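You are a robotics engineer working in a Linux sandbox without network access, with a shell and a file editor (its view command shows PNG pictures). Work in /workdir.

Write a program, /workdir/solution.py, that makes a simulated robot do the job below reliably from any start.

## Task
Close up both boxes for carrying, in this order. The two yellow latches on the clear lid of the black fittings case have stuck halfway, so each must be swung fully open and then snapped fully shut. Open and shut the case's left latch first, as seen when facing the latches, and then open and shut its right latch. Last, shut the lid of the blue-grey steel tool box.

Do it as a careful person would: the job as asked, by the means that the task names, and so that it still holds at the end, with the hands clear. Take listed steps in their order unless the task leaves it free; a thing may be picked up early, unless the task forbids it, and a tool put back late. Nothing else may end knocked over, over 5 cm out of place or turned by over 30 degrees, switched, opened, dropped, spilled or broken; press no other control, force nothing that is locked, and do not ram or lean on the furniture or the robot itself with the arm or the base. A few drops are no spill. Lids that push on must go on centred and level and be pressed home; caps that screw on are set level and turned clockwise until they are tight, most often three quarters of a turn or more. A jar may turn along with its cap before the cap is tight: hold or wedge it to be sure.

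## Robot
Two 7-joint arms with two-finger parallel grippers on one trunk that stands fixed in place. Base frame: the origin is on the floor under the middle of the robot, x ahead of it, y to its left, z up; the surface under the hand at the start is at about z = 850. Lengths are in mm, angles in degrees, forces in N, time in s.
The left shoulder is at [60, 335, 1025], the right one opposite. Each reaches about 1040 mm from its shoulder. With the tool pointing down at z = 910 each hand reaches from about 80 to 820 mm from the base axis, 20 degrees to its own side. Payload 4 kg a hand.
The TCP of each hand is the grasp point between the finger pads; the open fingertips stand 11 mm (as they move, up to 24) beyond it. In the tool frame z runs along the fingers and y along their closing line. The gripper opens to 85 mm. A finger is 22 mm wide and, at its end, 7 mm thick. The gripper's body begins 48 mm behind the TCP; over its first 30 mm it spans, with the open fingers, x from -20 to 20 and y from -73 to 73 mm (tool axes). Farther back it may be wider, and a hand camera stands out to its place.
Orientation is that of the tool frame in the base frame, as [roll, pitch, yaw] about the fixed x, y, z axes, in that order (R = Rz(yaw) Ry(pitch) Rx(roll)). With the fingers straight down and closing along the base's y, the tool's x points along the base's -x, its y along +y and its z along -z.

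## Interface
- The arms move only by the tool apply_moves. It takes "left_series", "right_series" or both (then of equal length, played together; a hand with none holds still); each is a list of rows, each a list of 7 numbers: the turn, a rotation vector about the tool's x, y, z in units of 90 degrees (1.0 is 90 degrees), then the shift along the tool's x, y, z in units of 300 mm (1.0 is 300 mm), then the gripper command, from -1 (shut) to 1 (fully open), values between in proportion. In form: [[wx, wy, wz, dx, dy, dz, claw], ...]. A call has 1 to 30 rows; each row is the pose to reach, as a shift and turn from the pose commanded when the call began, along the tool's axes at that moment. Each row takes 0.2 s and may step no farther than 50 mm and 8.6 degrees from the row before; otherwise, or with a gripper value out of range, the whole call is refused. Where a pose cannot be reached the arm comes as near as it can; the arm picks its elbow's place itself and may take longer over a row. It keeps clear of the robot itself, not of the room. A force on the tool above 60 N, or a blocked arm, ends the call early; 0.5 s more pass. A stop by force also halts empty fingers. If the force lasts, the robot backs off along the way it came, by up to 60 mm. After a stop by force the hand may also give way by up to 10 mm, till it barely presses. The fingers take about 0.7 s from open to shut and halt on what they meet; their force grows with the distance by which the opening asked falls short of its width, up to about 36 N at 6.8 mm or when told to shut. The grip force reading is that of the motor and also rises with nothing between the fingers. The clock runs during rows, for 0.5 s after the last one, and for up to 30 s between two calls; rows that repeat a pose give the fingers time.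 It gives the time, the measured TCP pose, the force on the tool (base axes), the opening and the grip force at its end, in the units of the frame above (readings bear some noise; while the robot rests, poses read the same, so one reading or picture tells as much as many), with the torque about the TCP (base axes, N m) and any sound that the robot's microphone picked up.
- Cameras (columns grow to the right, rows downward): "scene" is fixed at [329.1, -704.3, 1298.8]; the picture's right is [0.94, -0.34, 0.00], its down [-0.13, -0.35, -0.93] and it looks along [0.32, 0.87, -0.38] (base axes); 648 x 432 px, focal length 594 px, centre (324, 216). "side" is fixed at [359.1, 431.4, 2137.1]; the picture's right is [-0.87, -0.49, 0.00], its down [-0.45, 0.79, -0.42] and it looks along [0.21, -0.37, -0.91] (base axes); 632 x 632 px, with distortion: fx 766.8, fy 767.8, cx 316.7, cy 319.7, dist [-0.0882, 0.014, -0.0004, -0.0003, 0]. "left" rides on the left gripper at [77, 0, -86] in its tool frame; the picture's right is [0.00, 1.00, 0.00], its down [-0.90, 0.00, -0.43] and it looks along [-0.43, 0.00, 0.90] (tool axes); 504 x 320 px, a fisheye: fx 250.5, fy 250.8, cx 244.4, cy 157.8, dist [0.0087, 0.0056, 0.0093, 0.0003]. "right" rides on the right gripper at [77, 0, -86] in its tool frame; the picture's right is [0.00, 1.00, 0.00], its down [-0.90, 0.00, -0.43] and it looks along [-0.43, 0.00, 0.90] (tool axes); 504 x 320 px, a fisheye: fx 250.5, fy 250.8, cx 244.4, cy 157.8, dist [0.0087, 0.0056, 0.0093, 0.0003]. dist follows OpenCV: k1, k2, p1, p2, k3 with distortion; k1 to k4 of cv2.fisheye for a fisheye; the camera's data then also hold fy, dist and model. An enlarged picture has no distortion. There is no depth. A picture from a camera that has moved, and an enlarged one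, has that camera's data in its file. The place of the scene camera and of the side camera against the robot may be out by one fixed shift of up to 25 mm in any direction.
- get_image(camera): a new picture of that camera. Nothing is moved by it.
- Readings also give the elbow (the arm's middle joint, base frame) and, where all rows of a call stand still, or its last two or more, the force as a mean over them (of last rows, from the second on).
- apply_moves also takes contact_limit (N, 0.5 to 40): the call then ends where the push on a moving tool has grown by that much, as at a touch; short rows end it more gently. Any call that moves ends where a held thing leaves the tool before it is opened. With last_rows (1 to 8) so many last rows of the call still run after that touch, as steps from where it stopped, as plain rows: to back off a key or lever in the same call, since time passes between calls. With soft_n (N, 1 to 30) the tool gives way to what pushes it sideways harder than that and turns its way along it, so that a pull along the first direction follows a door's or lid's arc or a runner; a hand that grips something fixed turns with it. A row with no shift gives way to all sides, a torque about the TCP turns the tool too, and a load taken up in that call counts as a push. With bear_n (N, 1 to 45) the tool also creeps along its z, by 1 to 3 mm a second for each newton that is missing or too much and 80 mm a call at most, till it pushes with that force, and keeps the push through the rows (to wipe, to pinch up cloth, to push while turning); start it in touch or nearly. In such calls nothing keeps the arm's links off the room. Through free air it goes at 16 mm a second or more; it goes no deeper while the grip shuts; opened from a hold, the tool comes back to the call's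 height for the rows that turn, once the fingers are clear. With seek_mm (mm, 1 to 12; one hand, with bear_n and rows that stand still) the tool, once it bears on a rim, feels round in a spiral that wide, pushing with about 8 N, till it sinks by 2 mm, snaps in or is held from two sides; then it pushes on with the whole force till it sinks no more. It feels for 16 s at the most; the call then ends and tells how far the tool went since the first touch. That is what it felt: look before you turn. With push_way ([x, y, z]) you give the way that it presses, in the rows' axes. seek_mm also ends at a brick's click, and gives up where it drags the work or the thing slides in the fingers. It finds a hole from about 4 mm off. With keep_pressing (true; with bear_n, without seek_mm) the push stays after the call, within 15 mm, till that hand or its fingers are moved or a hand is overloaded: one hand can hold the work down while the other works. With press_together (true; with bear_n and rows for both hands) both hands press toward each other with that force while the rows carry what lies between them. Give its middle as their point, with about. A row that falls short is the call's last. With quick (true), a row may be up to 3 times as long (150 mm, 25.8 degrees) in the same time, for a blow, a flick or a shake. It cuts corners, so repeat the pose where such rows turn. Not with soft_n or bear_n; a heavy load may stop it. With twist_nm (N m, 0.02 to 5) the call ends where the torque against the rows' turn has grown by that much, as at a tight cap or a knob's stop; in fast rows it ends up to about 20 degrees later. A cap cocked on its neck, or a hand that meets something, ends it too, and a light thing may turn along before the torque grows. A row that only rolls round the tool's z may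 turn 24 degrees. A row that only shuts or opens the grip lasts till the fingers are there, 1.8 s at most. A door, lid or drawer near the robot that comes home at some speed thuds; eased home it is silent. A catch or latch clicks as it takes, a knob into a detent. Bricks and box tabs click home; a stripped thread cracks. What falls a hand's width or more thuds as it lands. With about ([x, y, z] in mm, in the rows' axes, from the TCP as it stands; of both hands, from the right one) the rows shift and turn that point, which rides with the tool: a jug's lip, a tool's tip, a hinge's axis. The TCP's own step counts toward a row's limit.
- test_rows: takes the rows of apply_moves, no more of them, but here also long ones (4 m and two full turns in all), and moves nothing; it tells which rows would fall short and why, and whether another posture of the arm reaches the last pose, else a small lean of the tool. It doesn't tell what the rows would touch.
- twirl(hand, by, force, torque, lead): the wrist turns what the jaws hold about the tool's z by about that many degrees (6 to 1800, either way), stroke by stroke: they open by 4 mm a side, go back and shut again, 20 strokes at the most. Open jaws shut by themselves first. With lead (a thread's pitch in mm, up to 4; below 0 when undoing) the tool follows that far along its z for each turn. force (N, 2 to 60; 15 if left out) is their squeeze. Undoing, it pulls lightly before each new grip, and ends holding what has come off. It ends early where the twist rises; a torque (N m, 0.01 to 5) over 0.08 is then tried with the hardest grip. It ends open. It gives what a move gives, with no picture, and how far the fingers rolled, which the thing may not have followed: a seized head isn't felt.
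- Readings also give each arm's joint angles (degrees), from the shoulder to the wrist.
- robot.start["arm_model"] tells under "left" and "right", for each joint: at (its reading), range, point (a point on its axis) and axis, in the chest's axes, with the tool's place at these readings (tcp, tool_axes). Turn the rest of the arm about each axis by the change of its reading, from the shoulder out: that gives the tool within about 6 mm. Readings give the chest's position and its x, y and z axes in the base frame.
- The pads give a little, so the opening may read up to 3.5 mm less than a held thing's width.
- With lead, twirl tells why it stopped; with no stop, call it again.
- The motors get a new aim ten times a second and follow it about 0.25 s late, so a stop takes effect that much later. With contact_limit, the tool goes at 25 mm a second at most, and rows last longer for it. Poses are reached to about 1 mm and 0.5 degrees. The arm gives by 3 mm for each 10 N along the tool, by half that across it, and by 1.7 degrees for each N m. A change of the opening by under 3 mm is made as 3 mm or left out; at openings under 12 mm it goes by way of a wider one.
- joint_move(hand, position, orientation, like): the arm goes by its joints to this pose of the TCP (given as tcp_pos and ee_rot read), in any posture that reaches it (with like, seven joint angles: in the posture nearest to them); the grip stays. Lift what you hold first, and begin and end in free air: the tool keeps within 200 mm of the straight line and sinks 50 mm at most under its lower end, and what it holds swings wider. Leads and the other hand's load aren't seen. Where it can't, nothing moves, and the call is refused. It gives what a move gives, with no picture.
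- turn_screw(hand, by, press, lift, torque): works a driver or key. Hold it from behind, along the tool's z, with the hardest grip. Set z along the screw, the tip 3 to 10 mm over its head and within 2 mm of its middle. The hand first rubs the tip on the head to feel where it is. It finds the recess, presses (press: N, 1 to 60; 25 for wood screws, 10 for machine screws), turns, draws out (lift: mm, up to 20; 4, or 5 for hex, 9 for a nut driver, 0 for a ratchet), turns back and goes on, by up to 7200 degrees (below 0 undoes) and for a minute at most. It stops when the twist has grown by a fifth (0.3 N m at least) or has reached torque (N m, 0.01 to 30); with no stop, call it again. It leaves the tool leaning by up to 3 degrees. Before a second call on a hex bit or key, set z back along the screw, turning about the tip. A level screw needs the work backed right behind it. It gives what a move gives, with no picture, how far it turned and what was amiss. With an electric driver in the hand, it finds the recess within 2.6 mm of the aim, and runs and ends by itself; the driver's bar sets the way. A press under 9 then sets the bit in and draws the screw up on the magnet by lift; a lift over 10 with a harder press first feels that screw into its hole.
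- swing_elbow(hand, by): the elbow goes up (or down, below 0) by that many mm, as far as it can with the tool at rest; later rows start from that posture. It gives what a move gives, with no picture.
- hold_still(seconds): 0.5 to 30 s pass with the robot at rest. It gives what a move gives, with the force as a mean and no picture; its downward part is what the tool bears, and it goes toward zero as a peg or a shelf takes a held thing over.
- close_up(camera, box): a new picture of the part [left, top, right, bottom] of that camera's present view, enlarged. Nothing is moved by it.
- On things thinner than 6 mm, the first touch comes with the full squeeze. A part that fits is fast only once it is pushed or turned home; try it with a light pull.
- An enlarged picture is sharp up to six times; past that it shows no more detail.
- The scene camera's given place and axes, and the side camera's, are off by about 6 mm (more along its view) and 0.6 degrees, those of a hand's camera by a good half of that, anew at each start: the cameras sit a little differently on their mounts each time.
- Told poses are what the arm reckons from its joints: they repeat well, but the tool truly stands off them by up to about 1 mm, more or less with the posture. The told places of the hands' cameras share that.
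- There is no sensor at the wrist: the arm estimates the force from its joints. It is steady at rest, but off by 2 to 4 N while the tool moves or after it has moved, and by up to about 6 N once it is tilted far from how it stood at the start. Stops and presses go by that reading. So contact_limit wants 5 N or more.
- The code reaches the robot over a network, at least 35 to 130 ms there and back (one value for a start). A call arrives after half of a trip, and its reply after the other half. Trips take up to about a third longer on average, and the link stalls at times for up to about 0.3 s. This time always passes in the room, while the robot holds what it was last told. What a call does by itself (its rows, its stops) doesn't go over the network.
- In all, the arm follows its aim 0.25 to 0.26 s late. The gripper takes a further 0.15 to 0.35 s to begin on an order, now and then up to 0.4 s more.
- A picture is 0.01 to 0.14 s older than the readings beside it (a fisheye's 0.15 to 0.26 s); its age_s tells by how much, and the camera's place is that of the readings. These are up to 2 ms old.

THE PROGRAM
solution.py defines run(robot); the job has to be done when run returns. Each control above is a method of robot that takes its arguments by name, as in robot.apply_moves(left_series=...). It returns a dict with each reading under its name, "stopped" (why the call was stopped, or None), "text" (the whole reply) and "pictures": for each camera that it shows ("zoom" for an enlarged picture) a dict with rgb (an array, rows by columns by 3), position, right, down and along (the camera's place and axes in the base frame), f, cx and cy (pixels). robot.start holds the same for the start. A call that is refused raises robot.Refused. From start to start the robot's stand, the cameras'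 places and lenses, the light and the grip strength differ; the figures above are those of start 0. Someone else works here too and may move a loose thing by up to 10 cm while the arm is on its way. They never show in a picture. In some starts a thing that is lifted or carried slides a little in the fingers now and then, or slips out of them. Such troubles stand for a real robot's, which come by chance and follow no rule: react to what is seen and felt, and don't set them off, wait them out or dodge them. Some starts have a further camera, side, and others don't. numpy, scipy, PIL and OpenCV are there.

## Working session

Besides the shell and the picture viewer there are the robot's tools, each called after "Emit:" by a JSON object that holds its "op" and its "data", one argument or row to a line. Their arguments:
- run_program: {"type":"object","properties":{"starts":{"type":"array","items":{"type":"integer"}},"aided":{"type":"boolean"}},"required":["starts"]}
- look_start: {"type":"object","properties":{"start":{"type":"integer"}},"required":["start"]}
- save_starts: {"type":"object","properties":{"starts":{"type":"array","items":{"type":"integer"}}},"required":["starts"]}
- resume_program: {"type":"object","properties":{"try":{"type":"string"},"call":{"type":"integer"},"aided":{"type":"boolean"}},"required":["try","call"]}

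Start 0 reads:
t: 0.0
left_tcp_pos: [435.7, 147.5, 1125.6]
left_ee_rot: [180.0, 0.0, -180.0]
left_force: [0.0, 0.0, 0.0]
left_wrist_torque: [0.0, 0.0, 0.0]
left_width: 85.3
left_gripper_force: 0.1
left_joint angles: [5.2, 16.5, -29.3, 74.6, 8.0, 90.9, 146.6]
left_elbow: [175.9, 326.0, 1429.2]
right_tcp_pos: [319.4, -198.5, 1205.6]
right_ee_rot: [-180.0, 0.0, 180.0]
right_force: [0.0, 0.0, 0.0]
right_wrist_torque: [0.0, 0.0, 0.0]
right_width: 85.3
right_gripper_force: 0.0
right_joint angles: [61.4, -3.5, 32.0, 80.1, 1.9, 102.8, 151.1]
right_elbow: [55.0, -352.9, 1444.8]
chest position: [0.1, 0.1, 1024.5]
chest axes: [[1.0, -0.0002, 0.0], [0.0002, 1.0, 0.0], [0.0, 0.0, 1.0]]
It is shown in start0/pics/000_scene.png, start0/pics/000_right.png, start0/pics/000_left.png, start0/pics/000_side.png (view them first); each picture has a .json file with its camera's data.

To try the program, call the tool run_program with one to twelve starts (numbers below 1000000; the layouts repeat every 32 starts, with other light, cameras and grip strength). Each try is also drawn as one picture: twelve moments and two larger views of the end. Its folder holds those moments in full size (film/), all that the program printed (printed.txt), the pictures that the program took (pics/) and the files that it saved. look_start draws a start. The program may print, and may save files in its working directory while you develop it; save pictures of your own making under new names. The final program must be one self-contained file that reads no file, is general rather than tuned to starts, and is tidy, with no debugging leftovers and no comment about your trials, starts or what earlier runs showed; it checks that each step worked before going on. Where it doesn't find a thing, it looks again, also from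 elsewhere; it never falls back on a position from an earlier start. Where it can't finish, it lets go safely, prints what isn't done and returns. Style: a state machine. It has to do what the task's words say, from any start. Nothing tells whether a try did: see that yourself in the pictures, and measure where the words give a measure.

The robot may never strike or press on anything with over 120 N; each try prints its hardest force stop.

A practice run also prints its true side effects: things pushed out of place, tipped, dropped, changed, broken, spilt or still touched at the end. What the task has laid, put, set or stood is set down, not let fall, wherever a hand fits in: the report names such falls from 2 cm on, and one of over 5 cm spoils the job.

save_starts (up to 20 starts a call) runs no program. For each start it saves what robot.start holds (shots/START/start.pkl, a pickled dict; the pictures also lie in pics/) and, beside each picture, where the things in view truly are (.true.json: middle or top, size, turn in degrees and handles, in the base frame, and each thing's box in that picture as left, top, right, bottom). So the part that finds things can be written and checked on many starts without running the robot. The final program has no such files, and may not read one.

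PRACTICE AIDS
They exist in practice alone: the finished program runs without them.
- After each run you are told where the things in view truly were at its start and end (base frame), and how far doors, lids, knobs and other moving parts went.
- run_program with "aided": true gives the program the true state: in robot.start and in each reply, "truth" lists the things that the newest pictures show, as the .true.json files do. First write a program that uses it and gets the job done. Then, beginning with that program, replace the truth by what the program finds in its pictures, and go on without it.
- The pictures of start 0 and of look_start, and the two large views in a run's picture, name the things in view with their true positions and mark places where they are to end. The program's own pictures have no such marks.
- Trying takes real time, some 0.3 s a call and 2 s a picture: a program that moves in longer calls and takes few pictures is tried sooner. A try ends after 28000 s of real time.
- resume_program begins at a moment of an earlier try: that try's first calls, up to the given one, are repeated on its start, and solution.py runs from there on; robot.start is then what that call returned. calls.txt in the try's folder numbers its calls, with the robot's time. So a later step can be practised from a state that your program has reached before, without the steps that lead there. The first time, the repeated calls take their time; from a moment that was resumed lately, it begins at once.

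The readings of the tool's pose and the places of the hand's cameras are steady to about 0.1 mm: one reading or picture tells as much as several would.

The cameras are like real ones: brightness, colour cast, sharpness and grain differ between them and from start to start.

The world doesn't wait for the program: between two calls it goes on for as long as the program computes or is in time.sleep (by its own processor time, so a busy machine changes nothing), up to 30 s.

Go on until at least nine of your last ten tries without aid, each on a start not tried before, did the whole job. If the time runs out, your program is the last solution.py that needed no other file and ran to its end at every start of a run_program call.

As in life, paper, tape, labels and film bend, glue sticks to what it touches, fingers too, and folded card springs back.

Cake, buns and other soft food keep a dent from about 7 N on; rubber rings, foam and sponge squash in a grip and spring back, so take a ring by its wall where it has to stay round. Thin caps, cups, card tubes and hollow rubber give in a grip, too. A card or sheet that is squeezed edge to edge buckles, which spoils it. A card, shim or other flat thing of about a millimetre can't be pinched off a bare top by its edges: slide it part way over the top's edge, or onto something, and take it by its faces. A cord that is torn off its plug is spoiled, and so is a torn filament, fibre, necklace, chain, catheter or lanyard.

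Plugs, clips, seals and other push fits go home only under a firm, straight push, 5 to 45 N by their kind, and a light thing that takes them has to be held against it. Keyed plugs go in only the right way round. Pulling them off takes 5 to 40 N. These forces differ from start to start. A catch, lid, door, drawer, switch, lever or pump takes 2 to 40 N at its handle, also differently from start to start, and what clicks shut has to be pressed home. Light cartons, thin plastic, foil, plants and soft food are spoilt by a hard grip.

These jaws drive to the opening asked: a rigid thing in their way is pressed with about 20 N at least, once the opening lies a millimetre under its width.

```bash
cd /workdir; ls -laR . | head -60; for f in start0/pics/*.json; do echo $f; cat $f; echo; done
```

```text
.:
total 16
drwxr-xr-x  4 agent agent 4096 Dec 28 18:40 .
drwxr-xr-x 22 root  root  4096 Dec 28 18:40 ..
drwxr-xr-x  2 agent agent 4096 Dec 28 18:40 pics
drwxr-xr-x  3 agent agent 4096 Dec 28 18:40 start0

./pics:
total 8
drwxr-xr-x 2 agent agent 4096 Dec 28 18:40 .
drwxr-xr-x 4 agent agent 4096 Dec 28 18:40 ..

./start0:
total 12
drwxr-xr-x 3 agent agent 4096 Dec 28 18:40 .
drwxr-xr-x 4 agent agent 4096 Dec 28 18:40 ..
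drwxr-xr-x 2 agent agent 4096 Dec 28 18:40 pics

./start0/pics:
total 1532
drwxr-xr-x 2 agent agent   4096 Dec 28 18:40 .
drwxr-xr-x 3 agent agent   4096 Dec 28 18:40 ..
-rw-r--r-- 1 agent agent    268 Jan  1  1970 000_left.json
-rw-r--r-- 1 agent agent 257334 Jan  1  1970 000_left.png
-rw-r--r-- 1 agent agent    268 Jan  1  1970 000_right.json
-rw-r--r-- 1 agent agent 216950 Jan  1  1970 000_right.png
-rw-r--r-- 1 agent agent    196 Jan  1  1970 000_scene.json
-rw-r--r-- 1 agent agent 425298 Jan  1  1970 000_scene.png
-rw-r--r-- 1 agent agent    276 Jan  1  1970 000_side.json
-rw-r--r-- 1 agent agent 642555 Jan  1  1970 000_side.png
start0/pics/000_left.json
{"position": [358.5, 146.9, 1212.2], "right": [-0.0012, 1.0, 0.0013], "down": [0.9025, 0.0005, 0.4307], "along": [0.4307, 0.0017, -0.9025], "f": 250.5, "cx": 244.4, "cy": 157.8, "fy": 250.8, "dist": [0.0087, 0.0056, 0.0093, 0.0003], "model": "fisheye", "age_s": 0.232}
start0/pics/000_right.json
{"position": [241.7, -198.9, 1290.8], "right": [-0.0017, 1.0, 0.0009], "down": [0.9029, 0.0011, 0.4298], "along": [0.4298, 0.0016, -0.9029], "f": 250.5, "cx": 244.4, "cy": 157.8, "fy": 250.8, "dist": [0.0087, 0.0056, 0.0093, 0.0003], "model": "fisheye", "age_s": 0.22}
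start0/pics/000_scene.json
{"position": [329.1, -704.3, 1298.8], "right": [0.9386, -0.3449, 0.0], "down": [-0.1297, -0.353, -0.9266], "along": [0.3196, 0.8697, -0.3761], "f": 593.5, "cx": 324.0, "cy": 216.0, "age_s": 0.113}
start0/pics/000_side.json
{"position": [359.1, 431.4, 2137.1], "right": [-0.8702, -0.4928, 0.0], "down": [-0.4471, 0.7895, -0.4205], "along": [0.2072, -0.3659, -0.9073], "f": 766.8, "cx": 316.7, "cy": 319.7, "fy": 767.8, "dist": [-0.0882, 0.014, -0.0004, -0.0003, 0], "model": "radial", "age_s": 0.076}
```

View /workdir/start0/pics/000_scene.png

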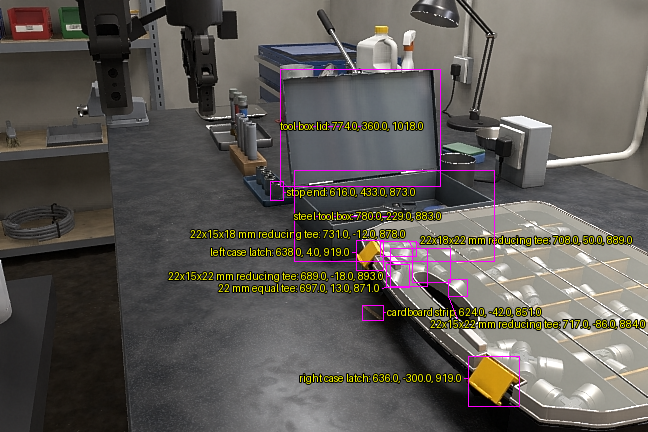

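View /workdir/start0/pics/000_side.png

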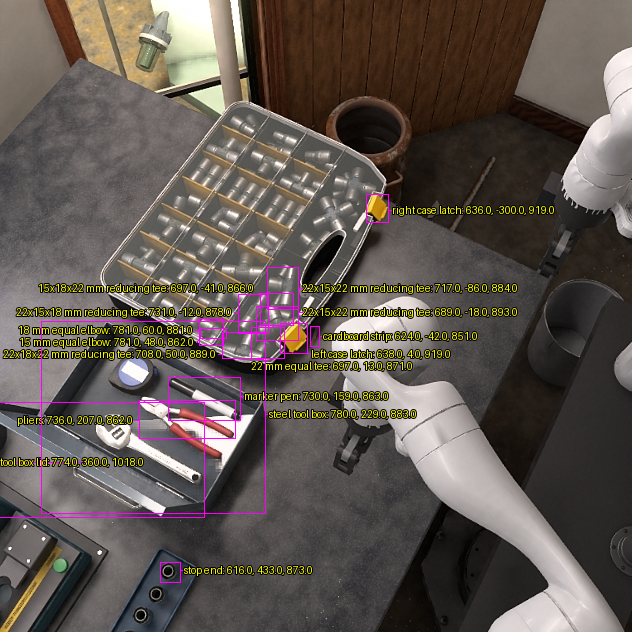

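View /workdir/start0/pics/000_left.png

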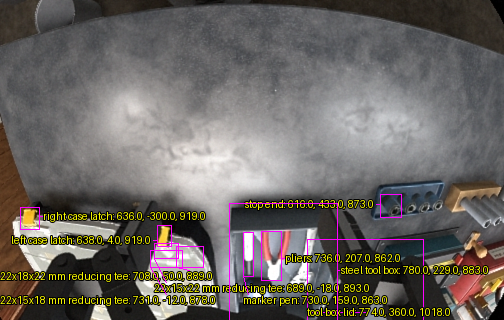

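View /workdir/start0/pics/000_right.png

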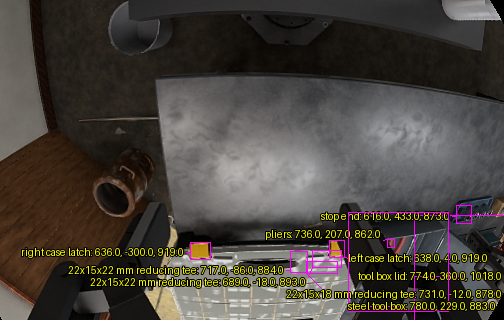

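Emit:
{"op": "save_starts", "data": {
  "starts": [0,1,2,3,4,5,6,7,8,9,10,11,12,13,14,15]
}}

```text
shots/0: start.pkl, pics/000_scene.true.json, pics/000_right.true.json, pics/000_left.true.json, pics/000_side.true.json
shots/1: start.pkl, pics/000_scene.true.json, pics/000_right.true.json, pics/000_left.true.json, pics/000_side.true.json
shots/2: start.pkl, pics/000_scene.true.json, pics/000_right.true.json, pics/000_left.true.json, pics/000_side.true.json
shots/3: start.pkl, pics/000_scene.true.json, pics/000_right.true.json, pics/000_left.true.json, pics/000_side.true.json
shots/4: start.pkl, pics/000_scene.true.json, pics/000_right.true.json, pics/000_left.true.json, pics/000_side.true.json
shots/5: start.pkl, pics/000_scene.true.json, pics/000_right.true.json, pics/000_left.true.json, pics/000_side.true.json
shots/6: start.pkl, pics/000_scene.true.json, pics/000_right.true.json, pics/000_left.true.json, pics/000_side.true.json
shots/7: start.pkl, pics/000_scene.true.json, pics/000_right.true.json, pics/000_left.true.json, pics/000_side.true.json
shots/8: start.pkl, pics/000_scene.true.json, pics/000_right.true.json, pics/000_left.true.json, pics/000_side.true.json
shots/9: start.pkl, pics/000_scene.true.json, pics/000_right.true.json, pics/000_left.true.json, pics/000_side.true.json
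shots/10: start.pkl, pics/000_scene.true.json, pics/000_right.true.json, pics/000_left.true.json, pics/000_side.true.json
shots/11: start.pkl, pics/000_scene.true.json, pics/000_right.true.json, pics/000_left.true.json, pics/000_side.true.json
shots/12: start.pkl, pics/000_scene.true.json, pics/000_right.true.json, pics/000_left.true.json, pics/000_side.true.json
shots/13: start.pkl, pics/000_scene.true.json, pics/000_right.true.json, pics/000_left.true.json, pics/000_side.true.json
shots/14: start.pkl, pics/000_scene.true.json, pics/000_right.true.json, pics/000_left.true.json, pics/000_side.true.json
shots/15: start.pkl, pics/000_scene.true.json, pics/000_right.true.json, pics/000_left.true.json, pics/000_side.true.json
```

Emit:
{"op": "save_starts", "data": {
  "starts": [16,17,18,19,20,21]
}}

```text
shots/16: start.pkl, pics/000_scene.true.json, pics/000_right.true.json, pics/000_left.true.json, pics/000_side.true.json
shots/17: start.pkl, pics/000_scene.true.json, pics/000_right.true.json, pics/000_left.true.json, pics/000_side.true.json
shots/18: start.pkl, pics/000_scene.true.json, pics/000_right.true.json, pics/000_left.true.json, pics/000_side.true.json
shots/19: start.pkl, pics/000_scene.true.json, pics/000_right.true.json, pics/000_left.true.json, pics/000_side.true.json
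shots/20: start.pkl, pics/000_scene.true.json, pics/000_right.true.json, pics/000_left.true.json, pics/000_side.true.json
shots/21: start.pkl, pics/000_scene.true.json, pics/000_right.true.json, pics/000_left.true.json, pics/000_side.true.json
```

```bash
cd /workdir; ls -R shots/0; cat shots/0/pics/000_scene.true.json; python3 -c "
import pickle
d=pickle.load(open('shots/0/start.pkl','rb'))
for k,v in d.items():
    if k!='pictures': print(k,':',v)
for k,v in d['pictures'].items():
    print(k,{a:(b if a!='rgb' else b.shape) for a,b in v.items()})
"; nproc; free -g; python3 -V; pip list 2>/dev/null
```

```text
shots/0:
pics
start.pkl

shots/0/pics:
000_left.json
000_left.png
000_left.true.json
000_right.json
000_right.png
000_right.true.json
000_scene.json
000_scene.png
000_scene.true.json
000_side.json
000_side.png
000_side.true.json
{"time_s": 0.0, "things": [{"name": "left case latch", "centre": [638.0, 4.0, 919.0], "handles": [[624.0, 7.0, 911.0]], "moves": "turns", "axis": [0.18, 0.98, 0.0], "pivot": [650.0, 2.0, 925.0], "now": 40.0, "shut_open": [0.0, 80.0], "box": [356, 240, 383, 270]}, {"name": "right case latch", "centre": [636.0, -300.0, 919.0], "handles": [[622.0, -302.0, 911.0]], "moves": "turns", "axis": [-0.17, 0.99, 0.0], "pivot": [648.0, -297.0, 925.0], "now": 40.0, "shut_open": [0.0, 80.0], "box": [468, 356, 519, 406]}, {"name": "tool box lid", "centre": [774.0, 360.0, 1018.0], "handles": [[736.0, 385.0, 1008.0]], "moves": "turns", "axis": [-1.0, -0.03, 0.0], "pivot": [777.0, 331.0, 917.0], "now": 105.0, "shut_open": [0.0, 105.0], "box": [280, 69, 440, 186]}, {"name": "22x18x22 mm reducing tee", "centre": [708.0, 50.0, 889.0], "size": [78.0, 52.0, 26.0], "yaw": -169.0, "tilt": 12, "foot_top_z": [868.0, 910.0], "box": [380, 241, 416, 256]}, {"name": "22x15x22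 mm reducing tee", "centre": [689.0, -18.0, 893.0], "size": [77.0, 52.0, 26.0], "yaw": -128.0, "tilt": 12, "foot_top_z": [872.0, 914.0], "box": [390, 248, 427, 286]}, {"name": "cardboard strip", "centre": [624.0, -42.0, 851.0], "size": [42.0, 6.0, 1.0], "yaw": -77.0, "tilt": 0, "foot_top_z": [850.0, 851.0], "box": [362, 305, 383, 320]}, {"name": "22 mm equal tee", "centre": [697.0, 13.0, 871.0], "size": [78.0, 52.0, 26.0], "yaw": -88.0, "tilt": 20, "foot_top_z": [843.0, 899.0], "box": [386, 264, 409, 287]}, {"name": "pliers", "centre": [736.0, 207.0, 862.0], "size": [173.0, 40.0, 16.0], "yaw": 2.0, "tilt": 1, "foot_top_z": [852.0, 871.0], "handles": [[696.0, 213.0, 861.0]]}, {"name": "marker pen", "centre": [730.0, 159.0, 863.0], "size": [135.0, 20.0, 18.0], "yaw": 2.0, "tilt": 0, "foot_top_z": [854.0, 872.0]}, {"name": "22x15x18 mm reducing tee", "centre": [731.0, -12.0, 878.0], "size": [77.0, 51.0, 26.0], "yaw": -90.0, "tilt": 90, "foot_top_z": [852.0, 904.0], "box": [412, 248, 450, 282]}, {"name": "15x18x22 mm reducing tee", "centre": [697.0, -41.0, 866.0], "size": [76.0, 50.0, 26.0], "yaw": 96.0, "tilt": 10, "foot_top_z": [848.0, 883.0]}, {"name": "stop end", "centre": [616.0, 433.0, 873.0], "size": [26.0, 26.0, 38.0], "yaw": 30.0, "tilt": 0, "foot_top_z": [854.0, 891.0], "box": [270, 181, 283, 200]}, {"name": "18 mm equal elbow", "centre": [781.0, 60.0, 881.0], "size": [49.0, 49.0, 22.0], "yaw": -1.0, "tilt": 1, "foot_top_z": [870.0, 893.0]}, {"name": "22x15x22 mm reducing tee", "centre": [717.0, -86.0, 884.0], "size": [77.0, 52.0, 26.0], "yaw": -69.0, "tilt": 10, "foot_top_z": [864.0, 904.0], "box": [448, 279, 467, 296]}, {"name": "steel tool box", "centre": [780.0, 229.0, 883.0], "size": [195.0, 315.0, 66.0], "yaw": -88.0, "tilt": 0, "foot_top_z": [850.0, 916.0],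 "box": [294, 170, 494, 261]}, {"name": "15 mm equal elbow", "centre": [781.0, 48.0, 862.0], "size": [47.0, 47.0, 19.0], "yaw": -19.0, "tilt": 180, "foot_top_z": [852.0, 872.0]}]}stopped : None
text : t: 0.0
left_tcp_pos: [435.7, 147.5, 1125.6]
left_ee_rot: [180.0, 0.0, -180.0]
left_force: [0.0, 0.0, 0.0]
left_wrist_torque: [0.0, 0.0, 0.0]
left_width: 85.3
left_gripper_force: 0.1
left_joint angles: [5.2, 16.5, -29.3, 74.6, 8.0, 90.9, 146.6]
left_elbow: [175.9, 326.0, 1429.2]
right_tcp_pos: [319.4, -198.5, 1205.6]
right_ee_rot: [-180.0, 0.0, 180.0]
right_force: [0.0, 0.0, 0.0]
right_wrist_torque: [0.0, 0.0, 0.0]
right_width: 85.3
right_gripper_force: 0.0
right_joint angles: [61.4, -3.5, 32.0, 80.1, 1.9, 102.8, 151.1]
right_elbow: [55.0, -352.9, 1444.8]
chest position: [0.1, 0.1, 1024.5]
chest axes: [[1.0, -0.0002, 0.0], [0.0002, 1.0, 0.0], [0.0, 0.0, 1.0]]
t : 0.0
left_tcp_pos : [435.7, 147.5, 1125.6]
left_ee_rot : [180.0, 0.0, -180.0]
left_force : [0.0, 0.0, 0.0]
left_wrist_torque : [0.0, 0.0, 0.0]
left_width : 85.3
left_gripper_force : 0.1
left_joint angles : [5.2, 16.5, -29.3, 74.6, 8.0, 90.9, 146.6]
left_elbow : [175.9, 326.0, 1429.2]
right_tcp_pos : [319.4, -198.5, 1205.6]
right_ee_rot : [-180.0, 0.0, 180.0]
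right_force : [0.0, 0.0, 0.0]
right_wrist_torque : [0.0, 0.0, 0.0]
right_width : 85.3
right_gripper_force : 0.0
right_joint angles : [61.4, -3.5, 32.0, 80.1, 1.9, 102.8, 151.1]
right_elbow : [55.0, -352.9, 1444.8]
chest position : [0.1, 0.1, 1024.5]
chest axes : [[1.0, -0.0002, 0.0], [0.0002, 1.0, 0.0], [0.0, 0.0, 1.0]]
arm_model : {'left': {'at': [5.2, 16.47, -29.28, 74.61, 8.02, 90.91, 146.64], 'range': [[-175.0, 175.0], [-126.0, 126.0], [-175.0, 175.0], [2.0, 145.0], [-175.0, 175.0], [-117.0, 117.0], [-175.0, 175.0]], 'point': [[60.0, 330.0, -128.4], [60.5, 335.4, 0.0], [120.5, 336.3, 201.7], [176.4, 325.6, 404.4], [347.0, 205.8, 408.6], [435.4, 147.5, 410.3], [435.4, 147.5, 242.8]], 'axis': [[0.0, 0.0, -1.0], [0.0906, 0.9959, 0.0], [0.2824, -0.0257, 0.959], [0.546, 0.8262, -0.1387], [0.8354, -0.5494, 0.016], [0.5495, 0.8355, 0.0008], [0.0006, 0.0006, -1.0]], 'slides': [False, False, False, False, False, False, False], 'tcp': [435.5, 147.5, 100.8], 'tool_axes': [[-1.0, -0.0005, -0.0006], [-0.0005, 1.0, 0.0006], [0.0006, 0.0006, -1.0]]}, 'right': {'at': [61.4, -3.54, 32.04, 80.15, 1.91, 102.85, 151.06], 'range': [[-175.0, 175.0], [-126.0, 126.0], [-175.0, 175.0], [2.0, 145.0], [-175.0, 175.0], [-117.0, 117.0], [-175.0, 175.0]], 'point': [[60.0, -330.0, -128.4], [64.7, -332.6, 0.0], [64.1, -347.0, 210.0], [54.8, -352.9, 420.2], [229.4, -248.9, 466.7], [319.6, -198.7, 490.3], [319.5, -198.5, 322.8]], 'axis': [[0.0, 0.0, 1.0], [-0.878, 0.4787, 0.0], [0.0296, 0.0542, -0.9981], [-0.4909, 0.8706, 0.0328], [-0.8528, -0.4725, -0.2224], [-0.4847, 0.8747, 0.0003], [0.0001, -0.0003, 1.0]], 'slides': [False, False, False, False, False, False, False], 'tcp': [319.5, -198.4, 180.8], 'tool_axes': [[-1.0, -0.0009, 0.0001], [-0.0009, 1.0, 0.0003], [-0.0001, 0.0003, -1.0]]}}
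scene {'position': array([ 329.1, -704.3, 1298.8]), 'right': array([ 0.9386, -0.3449,  0.    ]), 'down': array([-0.1297, -0.353 , -0.9266]), 'along': array([ 0.3196,  0.8697, -0.3761]), 'f': 593.5, 'cx': 324.0, 'cy': 216.0, 'age_s': 0.113, 'rgb': (432, 648, 3)}
right {'position': array([ 241.7, -198.9, 1290.8]), 'right': array([-1.7e-03,  1.0e+00,  9.0e-04]), 'down': array([0.9029, 0.0011, 0.4298]), 'along': array([ 0.4298,  0.0016, -0.9029]), 'f': 250.5, 'cx': 244.4, 'cy': 157.8, 'fy': 250.8, 'dist': array([0.0087, 0.0056, 0.0093, 0.0003]), 'model': 'fisheye', 'age_s': 0.22, 'rgb': (320, 504, 3)}
left {'position': array([ 358.5,  146.9, 1212.2]), 'right': array([-0.0012,  1.    ,  0.0013]), 'down': array([9.025e-01, 5.000e-04, 4.307e-01]), 'along': array([ 0.4307,  0.0017, -0.9025]), 'f': 250.5, 'cx': 244.4, 'cy': 157.8, 'fy': 250.8, 'dist': array([0.0087, 0.0056, 0.0093, 0.0003]), 'model': 'fisheye', 'age_s': 0.232, 'rgb': (320, 504, 3)}
side {'position': array([ 359.1,  431.4, 2137.1]), 'right': array([-0.8702, -0.4928,  0.    ]), 'down': array([-0.4471,  0.7895, -0.4205]), 'along': array([ 0.2072, -0.3659, -0.9073]), 'f': 766.8, 'cx': 316.7, 'cy': 319.7, 'fy': 767.8, 'dist': array([-0.0882,  0.014 , -0.0004, -0.0003,  0.    ]), 'model': 'radial', 'age_s': 0.076, 'rgb': (632, 632, 3)}
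2
               total        used        free      shared  buff/cache   available
Mem:               3           0           3           0           0           3
Swap:              0           0           0
Python 3.13.15
```

Emit:
{"op": "save_starts", "data": {
  "starts": [22,23,24,25,26,27,28,29,30,31]
}}

```text
shots/22: start.pkl, pics/000_scene.true.json, pics/000_right.true.json, pics/000_left.true.json, pics/000_side.true.json
shots/23: start.pkl, pics/000_scene.true.json, pics/000_right.true.json, pics/000_left.true.json, pics/000_side.true.json
shots/24: start.pkl, pics/000_scene.true.json, pics/000_right.true.json, pics/000_left.true.json, pics/000_side.true.json
shots/25: start.pkl, pics/000_scene.true.json, pics/000_right.true.json, pics/000_left.true.json, pics/000_side.true.json
shots/26: start.pkl, pics/000_scene.true.json, pics/000_right.true.json, pics/000_left.true.json, pics/000_side.true.json
shots/27: start.pkl, pics/000_scene.true.json, pics/000_right.true.json, pics/000_left.true.json, pics/000_side.true.json
shots/28: start.pkl, pics/000_scene.true.json, pics/000_right.true.json, pics/000_left.true.json, pics/000_side.true.json
shots/29: start.pkl, pics/000_scene.true.json, pics/000_right.true.json, pics/000_left.true.json, pics/000_side.true.json
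shots/30: start.pkl, pics/000_scene.true.json, pics/000_right.true.json, pics/000_left.true.json, pics/000_side.true.json
shots/31: start.pkl, pics/000_scene.true.json, pics/000_right.true.json, pics/000_left.true.json, pics/000_side.true.json
```

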